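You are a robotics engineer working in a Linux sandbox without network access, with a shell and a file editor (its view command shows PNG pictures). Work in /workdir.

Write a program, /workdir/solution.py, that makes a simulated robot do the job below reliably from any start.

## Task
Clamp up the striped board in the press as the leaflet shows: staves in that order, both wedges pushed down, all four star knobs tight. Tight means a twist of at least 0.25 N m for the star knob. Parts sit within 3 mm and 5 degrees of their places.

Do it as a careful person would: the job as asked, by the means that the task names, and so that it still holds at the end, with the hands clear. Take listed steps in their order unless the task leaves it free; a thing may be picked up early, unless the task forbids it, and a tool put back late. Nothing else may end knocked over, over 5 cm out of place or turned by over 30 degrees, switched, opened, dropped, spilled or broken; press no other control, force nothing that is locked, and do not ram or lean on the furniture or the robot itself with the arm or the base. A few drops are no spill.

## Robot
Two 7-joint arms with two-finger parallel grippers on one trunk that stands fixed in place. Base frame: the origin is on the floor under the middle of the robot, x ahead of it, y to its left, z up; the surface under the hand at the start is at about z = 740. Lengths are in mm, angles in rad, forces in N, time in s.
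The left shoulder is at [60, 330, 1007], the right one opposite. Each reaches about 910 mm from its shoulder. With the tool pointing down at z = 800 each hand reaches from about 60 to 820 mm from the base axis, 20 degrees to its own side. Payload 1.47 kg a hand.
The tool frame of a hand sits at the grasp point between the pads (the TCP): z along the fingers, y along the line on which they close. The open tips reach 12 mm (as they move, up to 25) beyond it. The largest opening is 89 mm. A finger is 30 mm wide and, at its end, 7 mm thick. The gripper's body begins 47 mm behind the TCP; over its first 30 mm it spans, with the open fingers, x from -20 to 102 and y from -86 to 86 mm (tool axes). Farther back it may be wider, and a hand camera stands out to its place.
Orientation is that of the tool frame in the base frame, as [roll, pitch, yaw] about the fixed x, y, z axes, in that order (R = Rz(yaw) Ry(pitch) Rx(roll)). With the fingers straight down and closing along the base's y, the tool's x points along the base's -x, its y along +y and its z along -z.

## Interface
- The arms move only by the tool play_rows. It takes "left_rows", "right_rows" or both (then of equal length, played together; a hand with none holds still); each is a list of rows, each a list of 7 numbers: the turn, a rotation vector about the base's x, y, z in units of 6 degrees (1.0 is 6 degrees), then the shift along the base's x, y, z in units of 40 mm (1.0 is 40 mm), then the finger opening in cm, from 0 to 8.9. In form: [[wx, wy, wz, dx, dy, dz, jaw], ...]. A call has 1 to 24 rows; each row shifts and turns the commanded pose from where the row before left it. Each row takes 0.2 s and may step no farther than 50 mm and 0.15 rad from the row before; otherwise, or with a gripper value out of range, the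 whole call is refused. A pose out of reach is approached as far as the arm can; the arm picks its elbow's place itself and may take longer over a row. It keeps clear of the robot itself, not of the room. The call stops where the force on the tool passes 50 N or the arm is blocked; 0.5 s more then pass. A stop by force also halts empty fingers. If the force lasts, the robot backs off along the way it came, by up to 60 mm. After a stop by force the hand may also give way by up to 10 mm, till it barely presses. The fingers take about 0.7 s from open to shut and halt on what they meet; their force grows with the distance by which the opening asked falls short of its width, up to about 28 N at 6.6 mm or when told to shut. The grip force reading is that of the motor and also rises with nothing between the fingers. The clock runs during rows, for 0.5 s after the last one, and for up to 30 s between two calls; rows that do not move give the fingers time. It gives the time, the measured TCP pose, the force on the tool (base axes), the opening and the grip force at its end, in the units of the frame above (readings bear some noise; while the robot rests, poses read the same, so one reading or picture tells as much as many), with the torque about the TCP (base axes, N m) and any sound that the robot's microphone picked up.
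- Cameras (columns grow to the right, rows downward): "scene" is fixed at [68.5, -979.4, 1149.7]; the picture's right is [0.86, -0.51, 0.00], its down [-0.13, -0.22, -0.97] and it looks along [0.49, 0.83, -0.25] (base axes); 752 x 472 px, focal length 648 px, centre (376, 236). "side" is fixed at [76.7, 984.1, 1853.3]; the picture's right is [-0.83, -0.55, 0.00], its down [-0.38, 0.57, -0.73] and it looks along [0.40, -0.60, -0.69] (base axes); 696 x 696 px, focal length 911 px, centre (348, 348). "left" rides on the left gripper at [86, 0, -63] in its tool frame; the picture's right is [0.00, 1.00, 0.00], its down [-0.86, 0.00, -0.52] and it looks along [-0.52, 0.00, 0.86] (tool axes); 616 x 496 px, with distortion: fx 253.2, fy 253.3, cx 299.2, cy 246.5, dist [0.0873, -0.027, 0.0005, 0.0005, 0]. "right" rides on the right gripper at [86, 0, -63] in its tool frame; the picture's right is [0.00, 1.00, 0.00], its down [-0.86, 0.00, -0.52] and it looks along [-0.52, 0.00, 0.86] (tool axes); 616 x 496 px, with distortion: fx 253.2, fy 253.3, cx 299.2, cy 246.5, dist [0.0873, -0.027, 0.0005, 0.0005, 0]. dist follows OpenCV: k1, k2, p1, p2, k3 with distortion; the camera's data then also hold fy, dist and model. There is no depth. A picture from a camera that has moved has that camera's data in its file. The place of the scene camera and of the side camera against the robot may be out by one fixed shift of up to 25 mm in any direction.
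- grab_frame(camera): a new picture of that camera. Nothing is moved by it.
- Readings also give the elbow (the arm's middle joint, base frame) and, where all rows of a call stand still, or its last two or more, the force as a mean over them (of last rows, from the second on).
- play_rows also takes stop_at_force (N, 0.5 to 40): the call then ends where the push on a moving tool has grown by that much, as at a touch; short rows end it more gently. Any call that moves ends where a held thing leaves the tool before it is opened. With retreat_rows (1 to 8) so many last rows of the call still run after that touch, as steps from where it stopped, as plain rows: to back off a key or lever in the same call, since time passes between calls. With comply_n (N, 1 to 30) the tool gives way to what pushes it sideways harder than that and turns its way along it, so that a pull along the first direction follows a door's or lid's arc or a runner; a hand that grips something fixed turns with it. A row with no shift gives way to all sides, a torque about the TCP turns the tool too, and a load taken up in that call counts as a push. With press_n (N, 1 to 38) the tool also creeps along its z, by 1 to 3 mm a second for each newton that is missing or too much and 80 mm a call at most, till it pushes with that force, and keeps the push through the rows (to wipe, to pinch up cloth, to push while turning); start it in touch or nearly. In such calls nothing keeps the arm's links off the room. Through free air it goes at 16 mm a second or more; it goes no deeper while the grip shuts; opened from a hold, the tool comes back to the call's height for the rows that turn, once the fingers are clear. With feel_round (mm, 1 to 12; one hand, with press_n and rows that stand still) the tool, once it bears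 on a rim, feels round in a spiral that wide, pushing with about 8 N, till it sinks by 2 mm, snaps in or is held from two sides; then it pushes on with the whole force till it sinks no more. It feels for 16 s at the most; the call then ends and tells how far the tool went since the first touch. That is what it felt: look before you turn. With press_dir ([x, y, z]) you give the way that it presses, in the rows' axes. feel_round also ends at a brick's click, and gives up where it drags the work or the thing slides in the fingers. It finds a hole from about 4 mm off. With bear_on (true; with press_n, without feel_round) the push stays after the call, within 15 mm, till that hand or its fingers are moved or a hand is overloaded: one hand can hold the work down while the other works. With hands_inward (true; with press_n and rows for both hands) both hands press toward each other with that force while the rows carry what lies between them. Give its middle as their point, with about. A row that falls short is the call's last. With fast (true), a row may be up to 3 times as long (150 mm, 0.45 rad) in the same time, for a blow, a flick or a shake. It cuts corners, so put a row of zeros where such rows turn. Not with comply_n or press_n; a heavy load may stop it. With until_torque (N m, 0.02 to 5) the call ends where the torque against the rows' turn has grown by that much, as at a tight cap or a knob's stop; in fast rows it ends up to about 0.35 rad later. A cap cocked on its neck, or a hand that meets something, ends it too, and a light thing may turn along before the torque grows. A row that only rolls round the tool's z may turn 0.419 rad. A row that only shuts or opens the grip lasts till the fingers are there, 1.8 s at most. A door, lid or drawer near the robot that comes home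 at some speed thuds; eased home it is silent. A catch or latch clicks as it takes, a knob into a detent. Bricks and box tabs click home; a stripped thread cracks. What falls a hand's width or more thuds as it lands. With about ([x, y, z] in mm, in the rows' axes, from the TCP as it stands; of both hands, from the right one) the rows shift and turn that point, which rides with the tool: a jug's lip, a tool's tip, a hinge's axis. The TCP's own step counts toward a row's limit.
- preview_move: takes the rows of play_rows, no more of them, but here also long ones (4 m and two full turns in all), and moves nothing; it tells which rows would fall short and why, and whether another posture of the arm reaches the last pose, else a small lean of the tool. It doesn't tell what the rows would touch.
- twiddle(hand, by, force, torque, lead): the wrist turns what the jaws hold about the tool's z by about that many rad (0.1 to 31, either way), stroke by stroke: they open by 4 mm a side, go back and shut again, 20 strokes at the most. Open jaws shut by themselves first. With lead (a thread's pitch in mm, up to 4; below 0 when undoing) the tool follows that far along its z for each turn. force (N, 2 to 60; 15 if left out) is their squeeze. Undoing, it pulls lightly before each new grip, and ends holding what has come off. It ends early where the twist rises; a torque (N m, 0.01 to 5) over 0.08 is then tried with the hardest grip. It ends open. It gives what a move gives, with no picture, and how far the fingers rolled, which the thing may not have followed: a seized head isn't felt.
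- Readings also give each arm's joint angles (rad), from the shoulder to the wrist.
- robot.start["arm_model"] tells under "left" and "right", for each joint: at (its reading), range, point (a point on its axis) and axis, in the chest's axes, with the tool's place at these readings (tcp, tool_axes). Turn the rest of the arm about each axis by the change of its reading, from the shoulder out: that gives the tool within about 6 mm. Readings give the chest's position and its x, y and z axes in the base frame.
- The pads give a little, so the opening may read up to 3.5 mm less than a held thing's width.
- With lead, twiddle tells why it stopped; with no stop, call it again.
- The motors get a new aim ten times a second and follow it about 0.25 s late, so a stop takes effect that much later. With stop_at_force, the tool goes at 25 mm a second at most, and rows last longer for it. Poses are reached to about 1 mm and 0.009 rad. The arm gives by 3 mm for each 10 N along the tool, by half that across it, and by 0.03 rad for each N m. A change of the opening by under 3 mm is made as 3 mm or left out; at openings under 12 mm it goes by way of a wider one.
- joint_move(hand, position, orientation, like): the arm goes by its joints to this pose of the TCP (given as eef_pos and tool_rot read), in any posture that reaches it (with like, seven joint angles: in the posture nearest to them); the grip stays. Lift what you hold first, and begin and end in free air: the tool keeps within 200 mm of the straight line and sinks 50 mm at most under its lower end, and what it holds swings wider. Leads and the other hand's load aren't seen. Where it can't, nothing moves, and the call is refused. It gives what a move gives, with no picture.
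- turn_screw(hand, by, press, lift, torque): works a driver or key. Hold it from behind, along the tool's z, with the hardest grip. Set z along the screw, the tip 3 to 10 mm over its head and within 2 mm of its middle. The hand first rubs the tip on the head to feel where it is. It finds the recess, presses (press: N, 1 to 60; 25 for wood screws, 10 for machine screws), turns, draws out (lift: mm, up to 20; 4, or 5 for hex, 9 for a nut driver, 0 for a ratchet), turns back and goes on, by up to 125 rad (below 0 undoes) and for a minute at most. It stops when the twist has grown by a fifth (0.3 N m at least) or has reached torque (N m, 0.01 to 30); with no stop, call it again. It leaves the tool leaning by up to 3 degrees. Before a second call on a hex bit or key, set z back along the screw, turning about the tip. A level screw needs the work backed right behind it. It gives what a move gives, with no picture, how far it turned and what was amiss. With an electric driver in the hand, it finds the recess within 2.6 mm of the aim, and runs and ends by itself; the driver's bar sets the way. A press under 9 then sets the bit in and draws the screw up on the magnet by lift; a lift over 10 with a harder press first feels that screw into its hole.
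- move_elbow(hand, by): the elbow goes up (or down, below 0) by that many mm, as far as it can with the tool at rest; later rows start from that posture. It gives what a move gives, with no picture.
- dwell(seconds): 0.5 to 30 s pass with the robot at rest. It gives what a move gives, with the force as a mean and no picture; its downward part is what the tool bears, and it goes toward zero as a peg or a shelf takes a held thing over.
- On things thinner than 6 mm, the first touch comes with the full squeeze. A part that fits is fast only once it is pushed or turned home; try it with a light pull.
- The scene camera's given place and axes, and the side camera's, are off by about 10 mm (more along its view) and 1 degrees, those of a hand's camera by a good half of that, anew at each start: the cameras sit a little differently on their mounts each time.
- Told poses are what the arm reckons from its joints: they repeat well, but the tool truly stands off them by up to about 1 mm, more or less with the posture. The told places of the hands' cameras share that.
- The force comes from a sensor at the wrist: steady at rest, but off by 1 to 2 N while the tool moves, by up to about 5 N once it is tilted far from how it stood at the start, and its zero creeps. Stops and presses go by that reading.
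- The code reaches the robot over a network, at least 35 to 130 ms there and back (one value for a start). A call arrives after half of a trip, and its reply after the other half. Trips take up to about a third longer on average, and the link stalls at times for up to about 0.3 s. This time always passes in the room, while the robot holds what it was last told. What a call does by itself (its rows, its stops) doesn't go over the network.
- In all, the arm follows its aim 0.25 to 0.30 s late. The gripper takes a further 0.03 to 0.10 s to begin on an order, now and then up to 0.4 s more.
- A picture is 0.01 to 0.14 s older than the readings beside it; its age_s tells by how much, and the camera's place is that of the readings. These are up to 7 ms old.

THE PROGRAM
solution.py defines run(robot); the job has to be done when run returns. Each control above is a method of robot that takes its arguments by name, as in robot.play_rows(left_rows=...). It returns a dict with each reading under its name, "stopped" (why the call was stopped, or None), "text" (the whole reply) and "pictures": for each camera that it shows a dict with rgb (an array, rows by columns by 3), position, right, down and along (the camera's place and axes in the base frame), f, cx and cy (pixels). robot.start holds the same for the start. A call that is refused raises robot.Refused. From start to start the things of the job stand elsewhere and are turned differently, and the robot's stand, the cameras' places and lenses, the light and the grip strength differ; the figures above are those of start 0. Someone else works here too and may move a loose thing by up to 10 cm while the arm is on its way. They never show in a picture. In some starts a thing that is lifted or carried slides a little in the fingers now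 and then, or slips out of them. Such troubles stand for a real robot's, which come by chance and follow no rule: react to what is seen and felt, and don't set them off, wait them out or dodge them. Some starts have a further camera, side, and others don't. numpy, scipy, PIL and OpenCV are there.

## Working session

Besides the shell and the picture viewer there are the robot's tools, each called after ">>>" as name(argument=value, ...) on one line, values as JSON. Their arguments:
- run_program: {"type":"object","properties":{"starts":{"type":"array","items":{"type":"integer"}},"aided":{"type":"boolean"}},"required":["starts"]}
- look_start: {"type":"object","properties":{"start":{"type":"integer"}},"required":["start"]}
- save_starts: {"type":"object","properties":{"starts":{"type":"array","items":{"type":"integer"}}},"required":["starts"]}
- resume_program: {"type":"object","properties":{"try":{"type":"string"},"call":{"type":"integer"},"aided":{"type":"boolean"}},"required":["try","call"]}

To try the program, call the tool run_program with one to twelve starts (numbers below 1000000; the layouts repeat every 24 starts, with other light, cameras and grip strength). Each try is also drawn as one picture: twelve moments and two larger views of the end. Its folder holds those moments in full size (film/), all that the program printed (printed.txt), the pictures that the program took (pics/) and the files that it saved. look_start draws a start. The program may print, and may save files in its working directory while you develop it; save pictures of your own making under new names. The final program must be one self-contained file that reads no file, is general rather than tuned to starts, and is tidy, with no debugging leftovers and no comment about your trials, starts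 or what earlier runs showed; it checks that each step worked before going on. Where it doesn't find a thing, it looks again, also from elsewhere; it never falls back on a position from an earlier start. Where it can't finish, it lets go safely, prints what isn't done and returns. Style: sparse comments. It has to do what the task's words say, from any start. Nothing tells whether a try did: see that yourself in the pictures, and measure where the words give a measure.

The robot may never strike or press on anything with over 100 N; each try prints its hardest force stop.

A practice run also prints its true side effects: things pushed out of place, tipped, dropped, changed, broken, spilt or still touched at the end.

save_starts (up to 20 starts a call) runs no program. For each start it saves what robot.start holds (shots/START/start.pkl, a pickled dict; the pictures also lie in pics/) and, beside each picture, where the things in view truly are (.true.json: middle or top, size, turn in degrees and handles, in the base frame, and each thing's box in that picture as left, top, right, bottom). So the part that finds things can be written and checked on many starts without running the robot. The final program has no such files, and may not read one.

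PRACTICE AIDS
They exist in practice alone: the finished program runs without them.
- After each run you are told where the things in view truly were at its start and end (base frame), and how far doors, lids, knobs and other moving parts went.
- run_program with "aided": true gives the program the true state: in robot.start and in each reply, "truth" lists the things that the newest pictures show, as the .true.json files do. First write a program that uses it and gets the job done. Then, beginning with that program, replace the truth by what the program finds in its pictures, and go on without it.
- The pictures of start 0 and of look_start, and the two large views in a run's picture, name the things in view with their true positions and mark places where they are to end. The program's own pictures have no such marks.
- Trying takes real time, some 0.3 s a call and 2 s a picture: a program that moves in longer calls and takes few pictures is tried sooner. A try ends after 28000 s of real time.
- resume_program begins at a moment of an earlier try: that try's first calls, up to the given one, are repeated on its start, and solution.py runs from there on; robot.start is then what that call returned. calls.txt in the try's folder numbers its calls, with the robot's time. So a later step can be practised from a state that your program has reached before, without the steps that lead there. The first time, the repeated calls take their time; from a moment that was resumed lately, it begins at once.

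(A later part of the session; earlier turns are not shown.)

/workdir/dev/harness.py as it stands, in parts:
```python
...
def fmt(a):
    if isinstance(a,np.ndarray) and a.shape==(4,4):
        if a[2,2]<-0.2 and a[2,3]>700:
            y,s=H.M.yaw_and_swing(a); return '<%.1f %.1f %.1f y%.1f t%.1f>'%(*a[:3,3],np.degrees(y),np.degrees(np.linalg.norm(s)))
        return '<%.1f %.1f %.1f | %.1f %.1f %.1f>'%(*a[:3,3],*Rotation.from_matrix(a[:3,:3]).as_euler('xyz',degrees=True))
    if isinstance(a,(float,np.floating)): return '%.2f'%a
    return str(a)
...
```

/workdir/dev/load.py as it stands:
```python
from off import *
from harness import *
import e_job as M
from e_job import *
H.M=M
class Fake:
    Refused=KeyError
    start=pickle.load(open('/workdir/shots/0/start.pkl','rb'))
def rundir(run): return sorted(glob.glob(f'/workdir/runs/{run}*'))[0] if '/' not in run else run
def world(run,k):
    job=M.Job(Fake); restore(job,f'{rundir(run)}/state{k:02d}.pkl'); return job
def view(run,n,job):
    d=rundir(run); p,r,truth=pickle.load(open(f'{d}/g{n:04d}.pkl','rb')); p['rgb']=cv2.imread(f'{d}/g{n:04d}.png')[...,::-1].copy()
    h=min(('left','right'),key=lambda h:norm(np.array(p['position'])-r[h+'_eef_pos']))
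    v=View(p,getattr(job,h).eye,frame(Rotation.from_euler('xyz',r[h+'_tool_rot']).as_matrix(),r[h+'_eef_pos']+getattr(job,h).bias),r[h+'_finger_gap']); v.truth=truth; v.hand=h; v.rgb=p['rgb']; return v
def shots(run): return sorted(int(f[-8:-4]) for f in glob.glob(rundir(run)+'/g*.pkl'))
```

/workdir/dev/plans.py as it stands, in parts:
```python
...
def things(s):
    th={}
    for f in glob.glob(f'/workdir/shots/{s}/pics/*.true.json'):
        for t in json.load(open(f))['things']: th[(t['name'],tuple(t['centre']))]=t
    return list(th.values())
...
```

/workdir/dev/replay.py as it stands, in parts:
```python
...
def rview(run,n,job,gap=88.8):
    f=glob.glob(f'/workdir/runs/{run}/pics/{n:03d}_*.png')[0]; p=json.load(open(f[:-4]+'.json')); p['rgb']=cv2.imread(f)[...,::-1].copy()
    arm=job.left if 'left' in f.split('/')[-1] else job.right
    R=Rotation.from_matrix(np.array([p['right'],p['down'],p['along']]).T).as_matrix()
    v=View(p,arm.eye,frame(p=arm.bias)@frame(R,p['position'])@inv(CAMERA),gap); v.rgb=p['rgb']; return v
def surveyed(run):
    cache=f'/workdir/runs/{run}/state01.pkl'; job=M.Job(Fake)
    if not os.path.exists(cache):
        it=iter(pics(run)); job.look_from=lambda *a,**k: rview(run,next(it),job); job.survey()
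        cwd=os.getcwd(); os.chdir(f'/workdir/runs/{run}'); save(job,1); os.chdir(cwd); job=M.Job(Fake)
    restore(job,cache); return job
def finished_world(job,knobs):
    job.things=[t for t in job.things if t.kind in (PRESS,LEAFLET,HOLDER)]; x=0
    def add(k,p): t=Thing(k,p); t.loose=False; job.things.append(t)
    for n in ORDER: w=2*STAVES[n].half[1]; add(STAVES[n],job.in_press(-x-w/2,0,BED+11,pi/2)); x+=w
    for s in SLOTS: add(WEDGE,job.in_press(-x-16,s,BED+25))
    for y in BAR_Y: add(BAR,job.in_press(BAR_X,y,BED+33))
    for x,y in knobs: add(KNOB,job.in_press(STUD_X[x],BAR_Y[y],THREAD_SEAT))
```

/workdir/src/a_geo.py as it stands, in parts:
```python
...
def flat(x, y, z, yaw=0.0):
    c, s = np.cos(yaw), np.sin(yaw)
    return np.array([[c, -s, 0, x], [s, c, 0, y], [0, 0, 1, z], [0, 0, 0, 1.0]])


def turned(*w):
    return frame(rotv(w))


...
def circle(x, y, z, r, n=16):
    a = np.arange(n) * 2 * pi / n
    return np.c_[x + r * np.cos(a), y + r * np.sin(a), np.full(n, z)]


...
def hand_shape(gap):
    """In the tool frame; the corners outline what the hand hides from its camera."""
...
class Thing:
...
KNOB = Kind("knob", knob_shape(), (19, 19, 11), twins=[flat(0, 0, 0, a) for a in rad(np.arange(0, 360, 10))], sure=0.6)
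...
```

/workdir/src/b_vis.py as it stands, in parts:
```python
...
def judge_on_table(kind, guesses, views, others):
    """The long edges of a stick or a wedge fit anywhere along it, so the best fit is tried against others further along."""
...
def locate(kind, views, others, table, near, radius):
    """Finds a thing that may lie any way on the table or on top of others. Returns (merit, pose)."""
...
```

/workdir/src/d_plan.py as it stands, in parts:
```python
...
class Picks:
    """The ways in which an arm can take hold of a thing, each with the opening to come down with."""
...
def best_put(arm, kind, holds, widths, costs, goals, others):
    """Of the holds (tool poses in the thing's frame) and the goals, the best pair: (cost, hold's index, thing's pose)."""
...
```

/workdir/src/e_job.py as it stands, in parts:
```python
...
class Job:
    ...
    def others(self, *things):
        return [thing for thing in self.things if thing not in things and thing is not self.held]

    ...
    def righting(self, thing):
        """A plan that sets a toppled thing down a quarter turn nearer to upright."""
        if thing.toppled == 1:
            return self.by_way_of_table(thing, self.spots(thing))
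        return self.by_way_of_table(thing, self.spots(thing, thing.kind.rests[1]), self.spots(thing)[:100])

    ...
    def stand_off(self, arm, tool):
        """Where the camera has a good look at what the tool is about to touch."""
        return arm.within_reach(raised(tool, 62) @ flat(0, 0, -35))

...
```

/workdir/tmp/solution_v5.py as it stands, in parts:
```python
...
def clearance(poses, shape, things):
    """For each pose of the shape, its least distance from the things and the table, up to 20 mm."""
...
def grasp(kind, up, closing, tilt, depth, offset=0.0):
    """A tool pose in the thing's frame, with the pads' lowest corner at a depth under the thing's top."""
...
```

View /workdir/tmp/a.png

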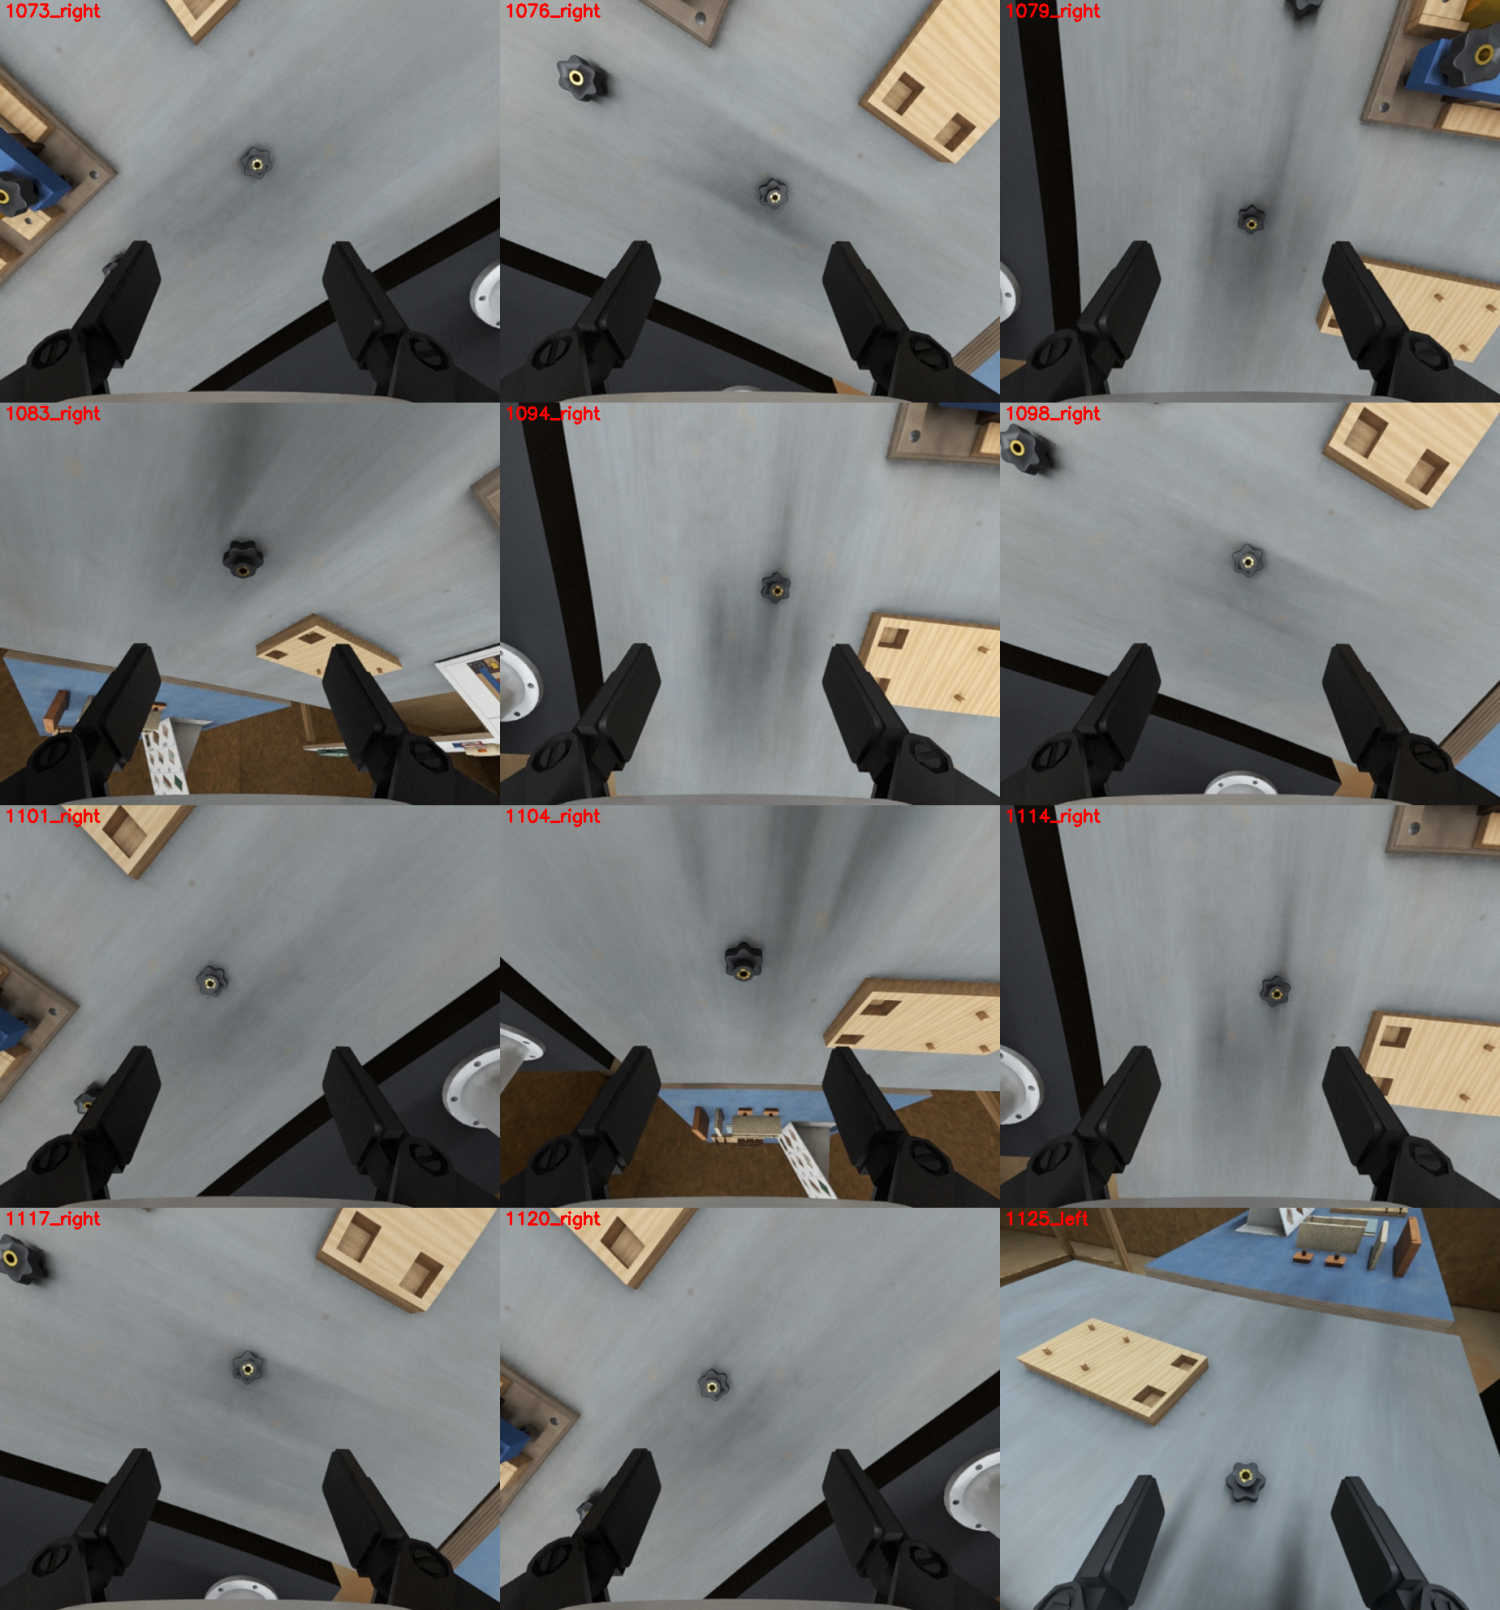

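```bash
cd /workdir; cat > dev/t_336.py <<'E'
from replay import *
run='035_start336'; job=surveyed(run); H.f=sys.stdout
finished_world(job,[(0,0),(1,0)])
for ns,n2,pt in (((1073,1076,1079),1083,(400,-150,760)),((1094,1098,1101),1104,(420,-170,755)),((1114,1117,1120),1125,(420,-170,755))):
    vs=[rview(run,n,job) for n in ns]
    m,p=locate(KNOB,vs,job.others(),job.table,np.array(pt,float),200); print(ns,'%.2f'%m,fmt(p),'up %.2f'%p[2,2], np.round(p[:3,2],2))
    v=rview(run,n2,job); print(' look from',fmt(v.tool))
    m2,p2=judge_on_table(KNOB,[p],[v],job.others()); print(' update %.2f'%m2,fmt(p2))
    t=Thing(KNOB,p); job.active=job.right
    pl=job.righting(t); print(' plan',pl.arm.side,fmt(pl.tool),pl.opening,pl.width,fmt(inv(p)@pl.tool), fmt(job.stand_off(pl.arm,pl.tool)))
E
cd dev; python t_336.py; cd ..; cat src/c_arm.py; sed -n 1,140p src/a_geo.py
```

```text
(1073, 1076, 1079) 0.77 <422.5 -170.6 751.9 y154.1 t0.0> up -1.00 [ 0.  0. -1.]
 look from <407.7 -148.5 867.7 y123.8 t19.8>
 update 0.86 <422.2 -169.8 751.9 y154.4 t0.0>
 plan right <432.3 -169.9 771.8 y4.1 t20.0> 58.0 38.0 <-8.5 4.9 -19.9 | 0.0 -20.0 150.0> <444.3 -169.1 866.6 y4.1 t20.0>
(1094, 1098, 1101) 0.79 <426.4 -174.5 751.2 y151.5 t0.0> up -1.00 [ 0. -0. -1.]
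 look from <425.9 -147.6 866.7 y90.8 t20.0>
 update 0.87 <426.5 -173.8 751.2 y150.7 t0.0>
 plan right <434.8 -169.4 771.1 y31.5 t20.0> 58.0 38.0 <-4.9 8.5 -19.9 | -0.0 -20.0 120.0> <445.0 -163.1 866.0 y31.5 t20.0>
(1114, 1117, 1120) 0.79 <427.7 -179.3 751.5 y143.9 t0.0> up -1.00 [ 0. -0. -1.]
 look from <409.3 -135.8 841.4 y-66.9 t70.1>
 update 0.81 <428.1 -179.6 751.5 y143.5 t0.0>
 plan right <436.7 -175.3 771.4 y23.9 t20.0> 58.0 38.0 <-4.9 8.5 -19.9 | 0.0 -20.0 120.0> <447.6 -170.5 866.3 y23.9 t20.0>
from b_vis import *
# ---------------------------------------------------------------- arms

DOWN = np.diag([1.0, -1, -1, 1])


class Trouble(Exception):
    """A step did not go as it should."""


def tool_pose(x, y, z, yaw=0.0, tilt=0.0):
    """Fingers down, camera towards yaw; a tilt points the fingers that way too and raises the camera."""
    return flat(x, y, z, yaw) @ turned(0, -tilt, 0) @ DOWN


def yaw_and_swing(T):
    """Splits tool poses into a yaw and a turn about a level axis that leans the tool."""
    z = T[..., :3, 2]
    lean = np.arccos(np.clip(-z[..., 2], -1, 1)) / np.maximum(np.hypot(z[..., 0], z[..., 1]), 1e-9)
    yaw = np.arctan2(T[..., 1, 0] + T[..., 0, 1], T[..., 0, 0] - T[..., 1, 1])
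    return yaw, np.stack([z[..., 1] * lean, -z[..., 0] * lean], -1)


class Arm:
    STRETCH, TWIST = 640, rad(138)  # limits: wrist from the shoulder, yaw from the arm's bearing

    def __init__(self, robot, side, readings):
        self.robot, self.side, self.readings, self.eye = robot, side, readings, Eye()
        self.sign = 1 if side == "left" else -1
        self.shoulder = np.array(robot.start["chest position"]) + robot.start["arm_model"][side]["point"][0]
        self.opening, self.bias = 89.0, np.zeros(3)
        self.sync()

    def read(self, name):
        return np.array(self.readings[f"{self.side}_{name}"], float)

    @property
    def pose(self):
        return frame(Rotation.from_euler("xyz", self.read("tool_rot")).as_matrix(), self.read("eef_pos") + self.bias)

    @property
    def target(self):
        return self.pose_at(self.aim)

    @property
    def gap(self):
        return float(self.read("finger_gap"))

    def bearing(self, T):
        return heading(T[..., :3, 3] - self.shoulder)

    def twist(self, T):
        return wrap(yaw_and_swing(T)[0] - self.bearing(T))

    def stretch(self, T):
        offset, z = T[..., :3, 3] - self.shoulder, T[..., :3, 2]
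        along = (offset * z).sum(-1)
        return np.hypot(along - 246.8, norm(offset - along[..., None] * z, axis=-1) - 76)

    def reaches(self, T):
        near = norm((T[..., :3, 3] - 246.8 * T[..., :3, 2] - self.shoulder)[..., :2], axis=-1)
        near = near < 235 + 150 * ramp(T[..., 2, 2], -0.75, -0.35)
        outward = abs(wrap(heading(T[..., :3, 2]) - self.bearing(T))) < 1
        upright = T[..., 2, 2] < np.where(outward, -0.24, -0.75)
        return (self.stretch(T) < self.STRETCH) & (abs(self.twist(T)) < self.TWIST) & ~near & upright

    def within_reach(self, T):
        """The pose, drawn in towards the shoulder as far as it has to be."""
        T = T.copy()
        while self.stretch(T) > self.STRETCH + 2 and norm(T[:2, 3] - self.shoulder[:2]) > 300:
            T[:2, 3] -= 0.004 * (T[:2, 3] - self.shoulder[:2])
        return T

    def coordinates(self, T, twist=0.0):
        """Position, yaw and swing; the yaw is unwound to suit the wrist joint."""
        yaw, swing = yaw_and_swing(T)
        middle = self.bearing(T) + twist
        return np.r_[T[:3, 3], middle + wrap(yaw - middle), swing]

    @staticmethod
    def pose_at(q):
        return frame(rotv((q[4], q[5], 0)), q[:3]) @ flat(0, 0, 0, q[3]) @ DOWN

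    def sync(self):
        self.aim = self.coordinates(self.pose, self.sign * self.read("joint angles")[6])

    def steps(self, start, poses, stride=40, turn=0.13):
        """Coordinates from start on through the poses."""
        path = [start]
        for T in poses:
            a, b = path[-1], self.coordinates(T)
            n = int(np.ceil(max(norm((b - a)[:3]) / stride, norm((b - a)[3:]) / turn, 1e-3)))
            path += [a + (b - a) * k / n for k in range(1, n + 1)]
        return path

    def go(self, *poses, opening=None, stride=40, turn=0.13, pause=0, **options):
        """Moves through the poses. Returns why it was stopped, or None."""
        self.opening = self.opening if opening is None else float(np.clip(opening, 0, 89))
        path = self.steps(self.aim, poses, stride, turn)
        path += [path[-1]] * pause
        turns = [self.pose_at(q)[:3, :3] for q in path]
        rows = [[*logv(R1 @ R0.T) / rad(6), *(q1 - q0)[:3] / 40, self.opening / 10]
                for q0, q1, R0, R1 in zip(path, path[1:], turns, turns[1:])]
        for i in range(0, len(rows), 24):
            self.readings.update(self.robot.play_rows(**{f"{self.side}_rows": rows[i:i + 24]}, **options))
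            if self.readings["stopped"]:
                break
        self.aim = path[-1]
        shift, turn = difference(self.pose, self.target)
        if self.readings["stopped"] or shift > 5 or turn > 0.04:
            self.sync()
        return self.readings["stopped"]

    def settle(self, T):
        """Goes to a pose and corrects the aim for where the arm really stands."""
        for gain in (0.8, 0.6, 0.5, 0):
            if self.go(T, stride=12):
                raise Trouble("the hand was stopped on its way")
            miss = self.coordinates(self.pose) - self.aim
            if norm(miss[:2]) < 0.55 and abs(miss[2]) < 0.9 and abs(miss[3]) < 0.005:
                break
            self.aim = self.aim + gain * miss
        note("settle", miss[:3], miss[3:] * 100)

    def rise(self, height):
        return self.go(self.within_reach(raised(self.target, height)), stride=18)

    def touch(self, shift, force, stride=1.0):
        """Moves by a shift until something stops the hand. Returns whether it did."""
        return bool(self.go(frame(p=shift) @ self.target, stride=stride, stop_at_force=force))

    def lift_elbow(self):
        """The elbow drifts sideways as the arm works, and would run a shoulder joint to its end."""
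        wrist = (self.pose[:3, 3] - 246.8 * self.pose[:3, 2] - self.shoulder)[:2]
        elbow = (self.read("elbow") - self.shoulder)[:2]
        if abs(wrist[0] * elbow[1] - wrist[1] * elbow[0]) > 65 * norm(wrist):
            self.readings.update(self.robot.move_elbow(hand=self.side, by=300))
            self.sync()

    def tangled(self):
        """Leaning the hand far can flip the wrist or the shoulder over, which spoils the arm's reach."""
        return abs(self.read("joint angles")[[2, 4]]).max() > 1.7

    def untangle(self, T):
        usual = [-self.sign * self.bearing(T), 0.1, 0, 1.9, 0, 1.2, self.sign * self.twist(T)]
        self.readings.update(self.robot.joint_move(hand=self.side, position=(T[:3, 3] - self.bias).tolist(), like=list(map(float, usual)),
                                                   orientation=Rotation.from_matrix(T[:3, :3]).as_euler("xyz").tolist()))
        self.sync()

    def grip(self, opening):
        self.go(opening=opening, pause=1)

    def look(self):
        self.go(pause=1)
        return View(self.robot.grab_frame(camera=self.side)["pictures"][self.side], self.eye, self.pose, self.gap)
"""Clamps up the striped board in the press: staves, wedges, bars, star knobs.

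Lengths are in mm, angles in rad. A pose is a 4 x 4 matrix in the base frame unless its name says otherwise.
"""
from contextlib import suppress
from functools import partial
from itertools import product

import cv2
import numpy as np
from numpy import pi, radians as rad
from numpy.linalg import inv, norm
from scipy.spatial import ConvexHull
from scipy.spatial.transform import Rotation

TABLE = 740.0
ORDER = ("walnut", "ash", "padauk", "walnut", "padauk", "ash", "walnut")  # from the fence, as on the leaflet

# Places in the press frame: origin on the table under the middle of the fence's face, x towards the fence.
BED = 18.0
SLOTS = (-42.0, 42.0)
BAR_X, BAR_Y = -83.0, (-95.0, 95.0)
STUD_X, STUD_TOP = (15.0, -181.0), 77.0
THREAD_TOP, THREAD_SEAT, PITCH = 80.3, 72.7, 1.25  # heights of a knob's middle

SNUG, TIGHT = 0.22, 0.45  # N m
AROUND = [(0, 0)] + [(r * np.cos(a + turn), r * np.sin(a + turn))  # offsets at which a hole is tried on a stud
                     for r, turn in ((1.2, 0), (2.1, pi / 6), (2.4, 0)) for a in rad((180, 240, 0, 120, 300, 60))]


# ---------------------------------------------------------------- geometry

def rotv(w):
    return Rotation.from_rotvec(w).as_matrix()


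def logv(R):
    return Rotation.from_matrix(R).as_rotvec()


def frame(R=np.eye(3), p=(0, 0, 0)):
    T = np.eye(4)
    T[:3, :3], T[:3, 3] = R, p
    return T


def flat(x, y, z, yaw=0.0):
    c, s = np.cos(yaw), np.sin(yaw)
    return np.array([[c, -s, 0, x], [s, c, 0, y], [0, 0, 1, z], [0, 0, 0, 1.0]])


def turned(*w):
    return frame(rotv(w))


def nudge(v):
    """A small move: three shifts in mm, three turns in hundredths of a radian."""
    return frame(rotv(np.asarray(v[3:6]) / 100), v[:3])


def raised(T, height):
    return flat(0, 0, height) @ T


def swung(T, pivot, angle):
    """The pose, turned about an upright axis through the pivot."""
    return flat(*pivot, angle) @ flat(*-pivot) @ T


def levelled(T):
    """The pose, turned so that the axis nearest to upright is upright."""
    axis = np.argmax(abs(T[2, :3]))
    return frame(Rotation.align_vectors([0, 0, 1], T[:3, axis] * np.sign(T[2, axis]))[0].as_matrix() @ T[:3, :3], T[:3, 3])


def mean_on_table(poses):
    mean = np.mean(poses, 0)
    return flat(*mean[:2, 3], TABLE, heading(mean[:3, 0]))


def difference(A, B):
    """How far apart two poses are: (mm, rad)."""
    return norm(A[:3, 3] - B[:3, 3]), norm(logv(A[:3, :3] @ B[:3, :3].T))


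def apply(T, X):
    return np.asarray(X) @ T[:3, :3].T + T[:3, 3]


def wrap(angle, period=2 * pi):
    return (angle + period / 2) % period - period / 2


def heading(v):
    return np.arctan2(v[..., 1], v[..., 0])


def ramp(x, zero, one):
    return np.clip((x - zero) / (one - zero), 0, 1)


def circle(x, y, z, r, n=16):
    a = np.arange(n) * 2 * pi / n
    return np.c_[x + r * np.cos(a), y + r * np.sin(a), np.full(n, z)]


class Shape:
    """Edges to fit to pictures, convex solids that hide what is behind them, and boxes for clearance."""

    def __init__(self):
        self.ends, self.normals, self.weights = np.zeros((0, 2, 3)), np.zeros((0, 2, 3)), np.zeros(0)
        self.solids, self.corners = [], []
        self.box_poses, self.box_halves = np.zeros((0, 4, 4)), np.zeros((0, 3))

    def edges(self, a, b, n0, n1, weight):
        if weight:
            self.ends = np.r_[self.ends, np.stack([a, b], 1)]
            self.normals = np.r_[self.normals, np.stack(np.broadcast_arrays(n0, n1, a)[:2], 1)]
            self.weights = np.r_[self.weights, np.full(len(a), weight)]

    def prism(self, low, high, weights=(0.3, 1, 1), solid=True):
        """Corners run anticlockwise; the weights are those of the foot, side and top edges."""
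        low, high = np.array(low, float), np.array(high, float)
        low2, high2 = np.roll(low, -1, 0), np.roll(high, -1, 0)
        sides = np.cross(low2 - low, high - low)
        sides /= norm(sides, axis=1)[:, None]
        up = np.array([0, 0, 1.0])
        self.edges(low, low2, sides, -up, weights[0])
        self.edges(low, high, sides, np.roll(sides, 1, 0), weights[1])
        self.edges(high, high2, sides, up, weights[2])
        if solid:
            self.solids.append((np.r_[sides, [-up, up]], np.r_[(sides * low).sum(1), -low[0, 2], high[0, 2]]))
            self.corners.append(np.r_[low, high])
        return self

    def room(self, x0, x1, y0, y1, z0, z1, pose=np.eye(4)):
        low, high = np.array([x0, y0, z0], float), np.array([x1, y1, z1], float)
        self.box_poses = np.r_[self.box_poses, [pose @ frame(p=(low + high) / 2)]]
        self.box_halves = np.r_[self.box_halves, [abs(high - low) / 2]]
        return self
```

```bash
cd /workdir; cat > solution.py <<'E'
def run(robot):
    s=robot.start
    print({k:s[k] for k in s if k.startswith('right_') and 'joint' not in k}, s.get('stopped'))
    r=robot.grab_frame(camera='right')
    print([t for t in r.get('truth',[]) if 'knob' in str(t)])
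E
sed -n 140,285p src/a_geo.py | grep -n -i -A14 'def knob\|KNOB =' | head -70
```

```text
48:def knob_shape():
49-    low, high = (circle(0, 0, z, 17 + 2.2 * np.cos(np.arange(48) * pi / 4), 48) for z in (-0.5, 11))
50-    s = Shape().prism(low, high, weights=(1, 1, 1), solid=False)
51-    s.prism(circle(0, 0, -0.5, 15), circle(0, 0, 11, 15), weights=(0, 0, 0))
52-    s.prism(circle(0, 0, -11, 9.5), circle(0, 0, -0.5, 9.5), weights=(1, 1, 0))
53-    for z in (-11, 11.6):
54-        s.mark(circle(0, 0, z, 6.2), (0, 0, np.sign(z)), 3).mark(circle(0, 0, z, 3.5), (0, 0, np.sign(z)))
55-    for k in range(3):
56-        lobes = (np.array([-2, -1, 0, 1, 2, 22, 23, 24, 25, 26]) + 8 * k) % 48
57-        s.prism(low[lobes], high[lobes], weights=(0, 0, 0)).room(-19, 19, -11, 11, -11, 11, flat(0, 0, 0, k * pi / 3))
58-    return s
59-
60-
61-def leaflet_shape():
62-    """Origin under the middle of the lower edge, x away from the robot."""
--
141:KNOB = Kind("knob", knob_shape(), (19, 19, 11), twins=[flat(0, 0, 0, a) for a in rad(np.arange(0, 360, 10))], sure=0.6)
142-HOLDER = Kind("holder", Shape().box(-112.5, 112.5, -60, 60, -10, 10), (112.5, 60, 10))
143-PRESS = Kind("press", press_shape(), (0, 0, 0))
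144-LEAFLET = Kind("leaflet", leaflet_shape(), (0, 0, 0))
145-PADS = open_pads_shape()
146-STOCK = {**{kind: ORDER.count(name) for name, kind in STAVES.items()}, BAR: 2, WEDGE: 2, KNOB: 4}
```

>>> resume_program(try="035_start336", call=1025, aided=true)

```text
start 336: the program ran to its end; ended at 1605 s after 1 calls; force stops 0; side effects: press knob is still touched; picture: runs/038_start336/film.png
truly, at the start (base frame, mm): walnut stave middle [709.0, 430.0, 751.0], turned -97.0 degrees; ash stave middle [863.0, 462.0, 751.0], turned 91.0 degrees; padauk stave middle [546.0, 384.0, 751.0], turned -95.0 degrees; walnut stave middle [659.0, 419.0, 751.0], turned -89.0 degrees; padauk stave middle [400.0, 230.0, 751.0], turned 128.0 degrees; ash stave middle [607.0, 395.0, 751.0], turned 92.0 degrees; walnut stave middle [641.0, -76.0, 751.0], turned 7.0 degrees; yellow wedge middle [738.0, -370.0, 765.0], turned 172.0 degrees; blue clamping bar middle [393.0, -9.0, 751.0], turned 59.0 degrees; yellow wedge middle [676.0, -412.0, 765.0], turned 103.0 degrees; blue clamping bar middle [379.0, -221.0, 751.0], turned 5.0 degrees; star knob middle [677.0, -230.0, 771.0], turned -93.0 degrees; star knob middle [673.0, -300.0, 771.0], turned -93.0 degrees; star knob middle [747.0, -233.0, 771.0], turned -93.0 degrees; star knob middle [743.0, -303.0, 771.0], turned -93.0 degrees; knob holder middle [663.0, -264.0, 755.0], turned -93.0 degrees
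truly, at the end (base frame, mm): walnut stave middle [721.0, 100.0, 769.0], turned -90.0 degrees; ash stave middle [617.0, 100.0, 769.0], turned 90.0 degrees; padauk stave middle [674.0, 100.0, 769.0], turned -90.0 degrees; walnut stave middle [657.0, 100.0, 769.0], turned -90.0 degrees; padauk stave middle [640.0, 100.0, 769.0], turned 90.0 degrees; ash stave middle [697.0, 100.0, 769.0], turned 90.0 degrees; walnut stave middle [593.0, 100.0, 769.0], turned -90.0 degrees; yellow wedge middle [568.0, 59.0, 783.0], turned -90.0 degrees; blue clamping bar middle [648.0, 5.0, 791.0], turned -90.0 degrees; yellow wedge middle [568.0, 143.0, 783.0], turned -90.0 degrees; blue clamping bar middle [648.0, 194.0, 791.0], turned 90.0 degrees; star knob middle [745.0, 5.0, 813.0], turned -99.0 degrees; star knob middle [427.0, -174.0, 751.0], turned -89.0 degrees; star knob middle [432.0, 60.0, 751.0], turned -100.0 degrees; star knob middle [549.0, 5.0, 813.0], turned 83.0 degrees; knob holder middle [663.0, -264.0, 755.0], turned -93.0 degrees
{'right_eef_pos': [414.5, -155.8, 776.0], 'right_tool_rot': [3.136, 0.356, 2.166], 'right_contact_force': [-2.4, 1.2, 6.9], 'right_mean force': [-1.87, 0.55, 4.22], 'right_wrist_torque': [-0.15, -0.17, 0.03], 'right_finger_gap': 18.0, 'right_finger_force': 27.8, 'right_elbow': [130.0, -260.1, 1288.1]} None
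[{'name': 'star knob', 'centre': [745.0, 5.0, 813.0], 'size': [38.0, 38.0, 22.0], 'yaw': -99.0, 'tilt': 0, 'foot_top_z': [802.0, 824.0]}, {'name': 'star knob', 'centre': [427.0, -174.0, 751.0], 'size': [38.0, 38.0, 22.0], 'yaw': -89.0, 'tilt': 180, 'foot_top_z': [740.0, 762.0]}, {'name': 'star knob', 'centre': [432.0, 60.0, 751.0], 'size': [38.0, 38.0, 22.0], 'yaw': -100.0, 'tilt': 0, 'foot_top_z': [740.0, 762.0]}, {'name': 'star knob', 'centre': [549.0, 5.0, 813.0], 'size': [38.0, 38.0, 22.0], 'yaw': 83.0, 'tilt': 0, 'foot_top_z': [802.0, 824.0]}, {'name': 'knob holder', 'centre': [663.0, -264.0, 755.0], 'size': [120.0, 225.0, 30.0], 'yaw': -93.0, 'tilt': 0, 'foot_top_z': [740.0, 770.0]}]
```

>>> resume_program(try="035_start336", call=1045, aided=true)

```text
start 336: the program ran to its end; ended at 1642 s after 1 calls; force stops 0; side effects: press knob is still touched; picture: runs/039_start336/film.png
truly, at the start (base frame, mm): walnut stave middle [709.0, 430.0, 751.0], turned -97.0 degrees; ash stave middle [863.0, 462.0, 751.0], turned 91.0 degrees; padauk stave middle [546.0, 384.0, 751.0], turned -95.0 degrees; walnut stave middle [659.0, 419.0, 751.0], turned -89.0 degrees; padauk stave middle [400.0, 230.0, 751.0], turned 128.0 degrees; ash stave middle [607.0, 395.0, 751.0], turned 92.0 degrees; walnut stave middle [641.0, -76.0, 751.0], turned 7.0 degrees; yellow wedge middle [738.0, -370.0, 765.0], turned 172.0 degrees; blue clamping bar middle [393.0, -9.0, 751.0], turned 59.0 degrees; yellow wedge middle [676.0, -412.0, 765.0], turned 103.0 degrees; blue clamping bar middle [379.0, -221.0, 751.0], turned 5.0 degrees; star knob middle [677.0, -230.0, 771.0], turned -93.0 degrees; star knob middle [673.0, -300.0, 771.0], turned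 -93.0 degrees; star knob middle [747.0, -233.0, 771.0], turned -93.0 degrees; star knob middle [743.0, -303.0, 771.0], turned -93.0 degrees; knob holder middle [663.0, -264.0, 755.0], turned -93.0 degrees
truly, at the end (base frame, mm): walnut stave middle [721.0, 100.0, 769.0], turned -90.0 degrees; ash stave middle [617.0, 100.0, 769.0], turned 90.0 degrees; padauk stave middle [674.0, 100.0, 769.0], turned -90.0 degrees; walnut stave middle [657.0, 100.0, 769.0], turned -90.0 degrees; padauk stave middle [640.0, 100.0, 769.0], turned 90.0 degrees; ash stave middle [697.0, 100.0, 769.0], turned 90.0 degrees; walnut stave middle [593.0, 100.0, 769.0], turned -90.0 degrees; yellow wedge middle [568.0, 59.0, 783.0], turned -90.0 degrees; blue clamping bar middle [648.0, 5.0, 791.0], turned -90.0 degrees; yellow wedge middle [568.0, 143.0, 783.0], turned -90.0 degrees; blue clamping bar middle [648.0, 194.0, 791.0], turned 90.0 degrees; star knob middle [745.0, 5.0, 813.0], turned -99.0 degrees; star knob middle [428.0, -179.0, 751.0], turned -92.0 degrees; star knob middle [432.0, 60.0, 751.0], turned -100.0 degrees; star knob middle [549.0, 5.0, 813.0], turned 83.0 degrees; knob holder middle [663.0, -264.0, 755.0], turned -93.0 degrees
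{'right_eef_pos': [427.8, -157.2, 776.0], 'right_tool_rot': [-3.142, 0.348, 1.585], 'right_contact_force': [-0.6, 1.3, 6.3], 'right_mean force': [-0.8, 1.03, 4.73], 'right_wrist_torque': [-0.03, -0.13, 0.05], 'right_finger_gap': 18.9, 'right_finger_force': 27.8, 'right_elbow': [180.0, -279.1, 1275.1]} None
[{'name': 'star knob', 'centre': [745.0, 5.0, 813.0], 'size': [38.0, 38.0, 22.0], 'yaw': -99.0, 'tilt': 0, 'foot_top_z': [802.0, 824.0]}, {'name': 'star knob', 'centre': [428.0, -179.0, 751.0], 'size': [38.0, 38.0, 22.0], 'yaw': -92.0, 'tilt': 180, 'foot_top_z': [740.0, 762.0]}, {'name': 'star knob', 'centre': [432.0, 60.0, 751.0], 'size': [38.0, 38.0, 22.0], 'yaw': -100.0, 'tilt': 0, 'foot_top_z': [740.0, 762.0]}, {'name': 'star knob', 'centre': [549.0, 5.0, 813.0], 'size': [38.0, 38.0, 22.0], 'yaw': 83.0, 'tilt': 0, 'foot_top_z': [802.0, 824.0]}, {'name': 'knob holder', 'centre': [663.0, -264.0, 755.0], 'size': [120.0, 225.0, 30.0], 'yaw': -93.0, 'tilt': 0, 'foot_top_z': [740.0, 770.0]}]
```

```bash
cd /workdir; cp tmp/solution_v5.py solution.py; sed -n 140,285p src/a_geo.py | sed -n 60,146p; cat > dev/t_up.py <<'E'
from load import *
up=flat(420,-170,751,0.3)@turned(pi,0,0)
side=flat(430,-30,0,0)@KNOB.rests[1]
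print(fmt(side), [fmt(r) for r in KNOB.rests])
for tilt in (-20,-15):
  for depth in (19,20):
    for off in (-5,0,2,5,10):
        best=-99
        for c in circle(0,0,0,1,12):
            G=grasp(KNOB,np.array([0,0,-1.]),c,rad(tilt),depth,off)
            t=up@G
            pick=clearance([t],hand_shape(58),[])[0]; pick2=clearance([t],hand_shape(38),[])[0]
            for tw in KNOB.twins:
                T=side@tw@G
                if T[2,2]<-0.24: best=max(best,clearance([T],hand_shape(41),[])[0])
        o=(t[:3,3]-up[:3,3]); print(tilt,depth,off,'tcp ahead %.1f up %.1f pick %.1f %.1f put %.1f'%(norm(o[:2]),o[2],pick,pick2,best))
E
cd dev; python t_up.py
```

```text
def leaflet_shape():
    """Origin under the middle of the lower edge, x away from the robot."""
    foot = [(0, -210, 0), (190, -210, 0), (190, 210, 0), (0, 210, 0)]
    ridge = [(190, -210, 265), (191, -210, 265), (191, 210, 265), (190, 210, 265)]
    s = Shape().prism(foot, ridge, weights=(0, 0, 0))
    s.mark([foot[0], foot[3], ridge[3], ridge[0]], (-0.81, 0, 0.58))
    return s.room(0, 326, -210, 210, -60, 0, turned(0, -np.arctan2(265, 190), 0))


def finger_reach(gap):
    return np.interp(gap, (0, 20, 30, 40, 60, 75, 89), (24.5, 25, 24.9, 24, 21.1, 17.3, 12.2))


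def hand_shape(gap):
    """In the tool frame; the corners outline what the hand hides from its camera."""
    s, tip, inner = Shape(), finger_reach(gap), gap / 2
    for side in (-1, 1):
        s.box(-15, 15, side * inner, side * (inner + 7), tip - 42, tip, weights=(0, 0, 0))
        s.box(-11, 11, side * (inner + 7), side * (inner + 13.5), tip - 44, tip - 11, weights=(0, 0, 0))
        link = [(0, 42), (16, 42), (34, 64), (52, 68), (52, 85), (4, 85)]
        s.corners.append(np.array([(x, side * (inner + y), tip - z) for x in (-17, 17) for y, z in link]))
        s.room(-19, 19, side * inner, side * (inner + 24), tip - 58, tip - 42)
        s.room(-19, 19, side * inner, side * (64 + gap / 4), -77, tip - 58)
    s.box(-20, 20, -45, 45, -75, -47, weights=(0, 0, 0))
    return s.room(20, 103, -28, 28, -100, -47).room(-45, 45, -64, 64, -250, -77)


def open_pads_shape():
    """The outline of the wide open pads as the hand's camera sees it."""
    s = Shape()
    for side in (-1, 1):
        a = np.array([(14.8, 52.5, -4), (-14.8, 44.7, -24), (-11, 44.7, 10), (14.8, 46, 10)]) * (1, side, 1)
        b = np.array([(14.8, 52.5, 7), (-14.8, 44.7, 6), (11, 44.7, 10), (14.8, 51, 10)]) * (1, side, 1)
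        s.edges(a, b, np.array([0.7, 0, -0.7]), np.zeros(3), 1)
    return s


class Kind:
    def __init__(self, name, shape, half, twins=(np.eye(4),), sure=0.48):
        self.name, self.shape, self.half, self.long = name, shape, np.array(half, float), half[0] > 50
        self.twins = twins  # turns that map it onto itself
        self.sure = sure  # the least merit of a fit that is believed
        self.corners = np.concatenate(shape.corners + [shape.ends.reshape(-1, 3)])
        self.rests = [self.on_table(np.eye(3)), self.on_table(rotv((0, pi / 2, 0)))]  # upright, and a quarter turn from it

    def on_table(self, R):
        return frame(R, (0, 0, TABLE - (self.corners @ R[2]).min()))

    def turns_needed(self, pose):
        """How many quarter turns in the fingers get it upright; a stick goes from its side by way of its end."""
        up = pose[2, :3]
        return (1, 2, 0)[np.argmax(abs(up))] if self.long else int(up[2] < 0.88) + int(up[2] < -0.5)

    def apart(self, A, B):
        """How far apart two of its poses are: (mm, rad)."""
        traces = np.einsum("ij,tkj,ik->t", B[:3, :3], np.array(self.twins)[:, :3, :3], A[:3, :3])
        return norm(A[:3, 3] - B[:3, 3]), np.arccos(np.clip((traces.max() - 1) / 2, -1, 1))


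class Thing:
    def __init__(self, kind, pose):
        self.kind, self.pose, self.loose = kind, pose, kind not in (PRESS, LEAFLET)

    @property
    def at(self):
        return self.pose[:3, 3]

    @property
    def toppled(self):
        return self.kind.turns_needed(self.pose)


def stick(name, length, width, holes=()):
    twins = [np.eye(4)] + [turned(*w) for w in pi * np.eye(3)]
    return Kind(name, stick_shape(length, width, holes), (length / 2, width / 2, 11), twins=twins)


STAVES = {name: stick(name, 220, width) for name, width in (("walnut", 18), ("ash", 30), ("padauk", 16))}
BAR = stick("bar", 230, 30, holes=(-98, 98))
WEDGE = Kind("wedge", wedge_shape(), (16, 12, 25))
KNOB = Kind("knob", knob_shape(), (19, 19, 11), twins=[flat(0, 0, 0, a) for a in rad(np.arange(0, 360, 10))], sure=0.6)
HOLDER = Kind("holder", Shape().box(-112.5, 112.5, -60, 60, -10, 10), (112.5, 60, 10))
PRESS = Kind("press", press_shape(), (0, 0, 0))
LEAFLET = Kind("leaflet", leaflet_shape(), (0, 0, 0))
PADS = open_pads_shape()
STOCK = {**{kind: ORDER.count(name) for name, kind in STAVES.items()}, BAR: 2, WEDGE: 2, KNOB: 4}
<430.0 -30.0 759.2 | -0.0 90.0 0.0> ['<0.0 0.0 751.0 | 0.0 0.0 0.0>', '<0.0 0.0 759.2 | -0.0 90.0 0.0>']
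-20 19 -5 tcp ahead 0.1 up 19.9 pick 5.6 3.0 put -3.2
-20 19 0 tcp ahead 4.9 up 19.9 pick 5.6 3.0 put 1.8
-20 19 2 tcp ahead 6.9 up 19.9 pick 5.6 3.0 put 3.8
-20 19 5 tcp ahead 9.9 up 19.9 pick 5.6 3.0 put 6.8
-20 19 10 tcp ahead 14.9 up 19.9 pick 5.6 3.0 put 11.8
-20 20 -5 tcp ahead 0.0 up 18.9 pick 4.6 2.0 put -3.1
-20 20 0 tcp ahead 5.0 up 18.9 pick 4.6 2.0 put 1.9
-20 20 2 tcp ahead 7.0 up 18.9 pick 4.6 2.0 put 3.9
-20 20 5 tcp ahead 10.0 up 18.9 pick 4.6 2.0 put 6.9
-20 20 10 tcp ahead 15.0 up 18.9 pick 4.6 2.0 put 11.9
-15 19 -5 tcp ahead 1.1 up 19.2 pick 5.7 3.0 put -5.4
-15 19 0 tcp ahead 3.9 up 19.2 pick 5.7 3.0 put -0.4
-15 19 2 tcp ahead 5.9 up 19.2 pick 5.7 3.0 put 1.6
-15 19 5 tcp ahead 8.9 up 19.2 pick 5.7 3.0 put 4.6
-15 19 10 tcp ahead 13.9 up 19.2 pick 5.7 3.0 put 9.6
-15 20 -5 tcp ahead 1.5 up 18.2 pick 4.7 2.0 put -5.9
-15 20 0 tcp ahead 3.5 up 18.2 pick 4.7 2.0 put -0.9
-15 20 2 tcp ahead 5.5 up 18.2 pick 4.7 2.0 put 1.1
-15 20 5 tcp ahead 8.5 up 18.2 pick 4.7 2.0 put 4.1
-15 20 10 tcp ahead 13.5 up 18.2 pick 4.7 2.0 put 9.1
```

```bash
cd /workdir; cat > dev/t_336b.py <<'E'
from replay import *
job=world('037_start336',20); H.f=sys.stdout
job.things.append(Thing(KNOB,flat(432.2,61.7,751,0.3)))
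for z in (750.5,751,751.9):
    p=flat(422.7,-170.2,z,rad(154.7))@turned(pi,0,0)
    t=Thing(KNOB,p); job.things.append(t); job.active=job.right
    pl=job.righting(t); print(z,' plan',pl.arm.side,'%.2f'%pl.cost,fmt(pl.tool),'%.1f'%norm((pl.tool-p)[:2,3]),fmt(pl.goals[0][0]))
    P=Picks(job.right,t,job.others(t))
    for i in np.argsort(P.costs)[:400]:
        b=best_put(job.right,KNOB,P.poses[i:i+1],P.widths[i:i+1],P.costs[i:i+1],pl.goals,job.others(t))
        if b and z==751: print('   ',fmt(p@P.poses[i]),'%.1f'%norm(P.poses[i][:2,3]),'%.2f %.2f'%(P.costs[i],b[0]),fmt(b[2]@P.poses[i]))
    job.things.remove(t)
E
cd dev; python t_336b.py | head -40
```

```text
750.5  plan right 8.35 <436.1 -176.5 770.4 y-25.3 t20.0> 14.9 <430.0 -30.0 759.2 | -90.0 90.0 0.0>
751  plan right 8.35 <436.1 -176.5 770.9 y-25.3 t20.0> 14.9 <430.0 -30.0 759.2 | -90.0 90.0 0.0>
    <430.8 -164.6 770.9 y34.7 t20.0> 9.9 -1.59 4.77 <431.7 -49.9 768.9 y83.0 t70.3>
    <426.9 -161.3 770.9 y64.7 t20.0> 9.9 -1.59 4.77 <431.7 -49.9 768.9 y83.0 t70.3>
    <421.9 -160.4 770.9 y94.7 t20.0> 9.9 -1.59 4.77 <431.7 -49.9 768.9 y83.0 t70.3>
    <417.1 -162.1 770.9 y124.7 t20.0> 9.9 -1.59 4.77 <431.7 -49.9 768.9 y83.0 t70.3>
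    <432.5 -169.4 770.9 y4.7 t20.0> 9.9 -1.59 4.77 <431.7 -49.9 768.9 y83.0 t70.3>
    <428.3 -178.3 770.9 y-55.3 t20.0> 9.9 -1.59 4.77 <431.7 -49.9 768.9 y83.0 t70.3>
    <431.6 -174.4 770.9 y-25.3 t20.0> 9.9 -1.59 4.77 <431.7 -49.9 768.9 y83.0 t70.3>
    <423.5 -180.0 770.9 y-85.3 t20.0> 9.9 -1.59 4.77 <431.7 -49.9 768.9 y83.0 t70.3>
    <423.9 -185.0 770.9 y-85.3 t20.0> 14.9 -0.80 2.72 <432.6 -49.9 773.8 y83.0 t70.3>
    <431.2 -182.4 770.9 y-55.3 t20.0> 14.9 -0.80 2.72 <432.6 -49.9 773.8 y83.0 t70.3>
    <421.5 -155.4 770.9 y94.7 t20.0> 14.9 -0.80 2.72 <432.6 -49.9 773.8 y83.0 t70.3>
    <429.0 -156.8 770.9 y64.7 t20.0> 14.9 -0.80 2.72 <432.6 -49.9 773.8 y83.0 t70.3>
    <434.9 -161.7 770.9 y34.7 t20.0> 14.9 -0.80 2.72 <432.6 -49.9 773.8 y83.0 t70.3>
    <414.2 -158.0 770.9 y124.7 t20.0> 14.9 -0.80 2.72 <432.6 -49.9 773.8 y83.0 t70.3>
    <436.1 -176.5 770.9 y-25.3 t20.0> 14.9 -0.80 2.72 <432.6 -49.9 773.8 y83.0 t70.3>
    <437.5 -169.0 770.9 y4.7 t20.0> 14.9 -0.80 2.72 <432.6 -49.9 773.8 y83.0 t70.3>
    <413.8 -166.0 770.9 y154.7 t20.0> 9.9 -0.79 5.56 <431.7 -49.9 768.9 y83.0 t70.3>
    <409.3 -163.9 770.9 y154.7 t20.0> 14.9 -0.03 3.49 <432.6 -49.9 773.8 y83.0 t70.3>
    <416.4 -183.6 770.9 y-115.3 t20.0> 14.9 0.41 3.93 <432.6 -49.9 773.8 y83.0 t70.3>
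751.9  plan right 8.35 <436.1 -176.5 771.8 y-25.3 t20.0> 14.9 <430.0 -30.0 759.2 | -90.0 90.0 0.0>
```

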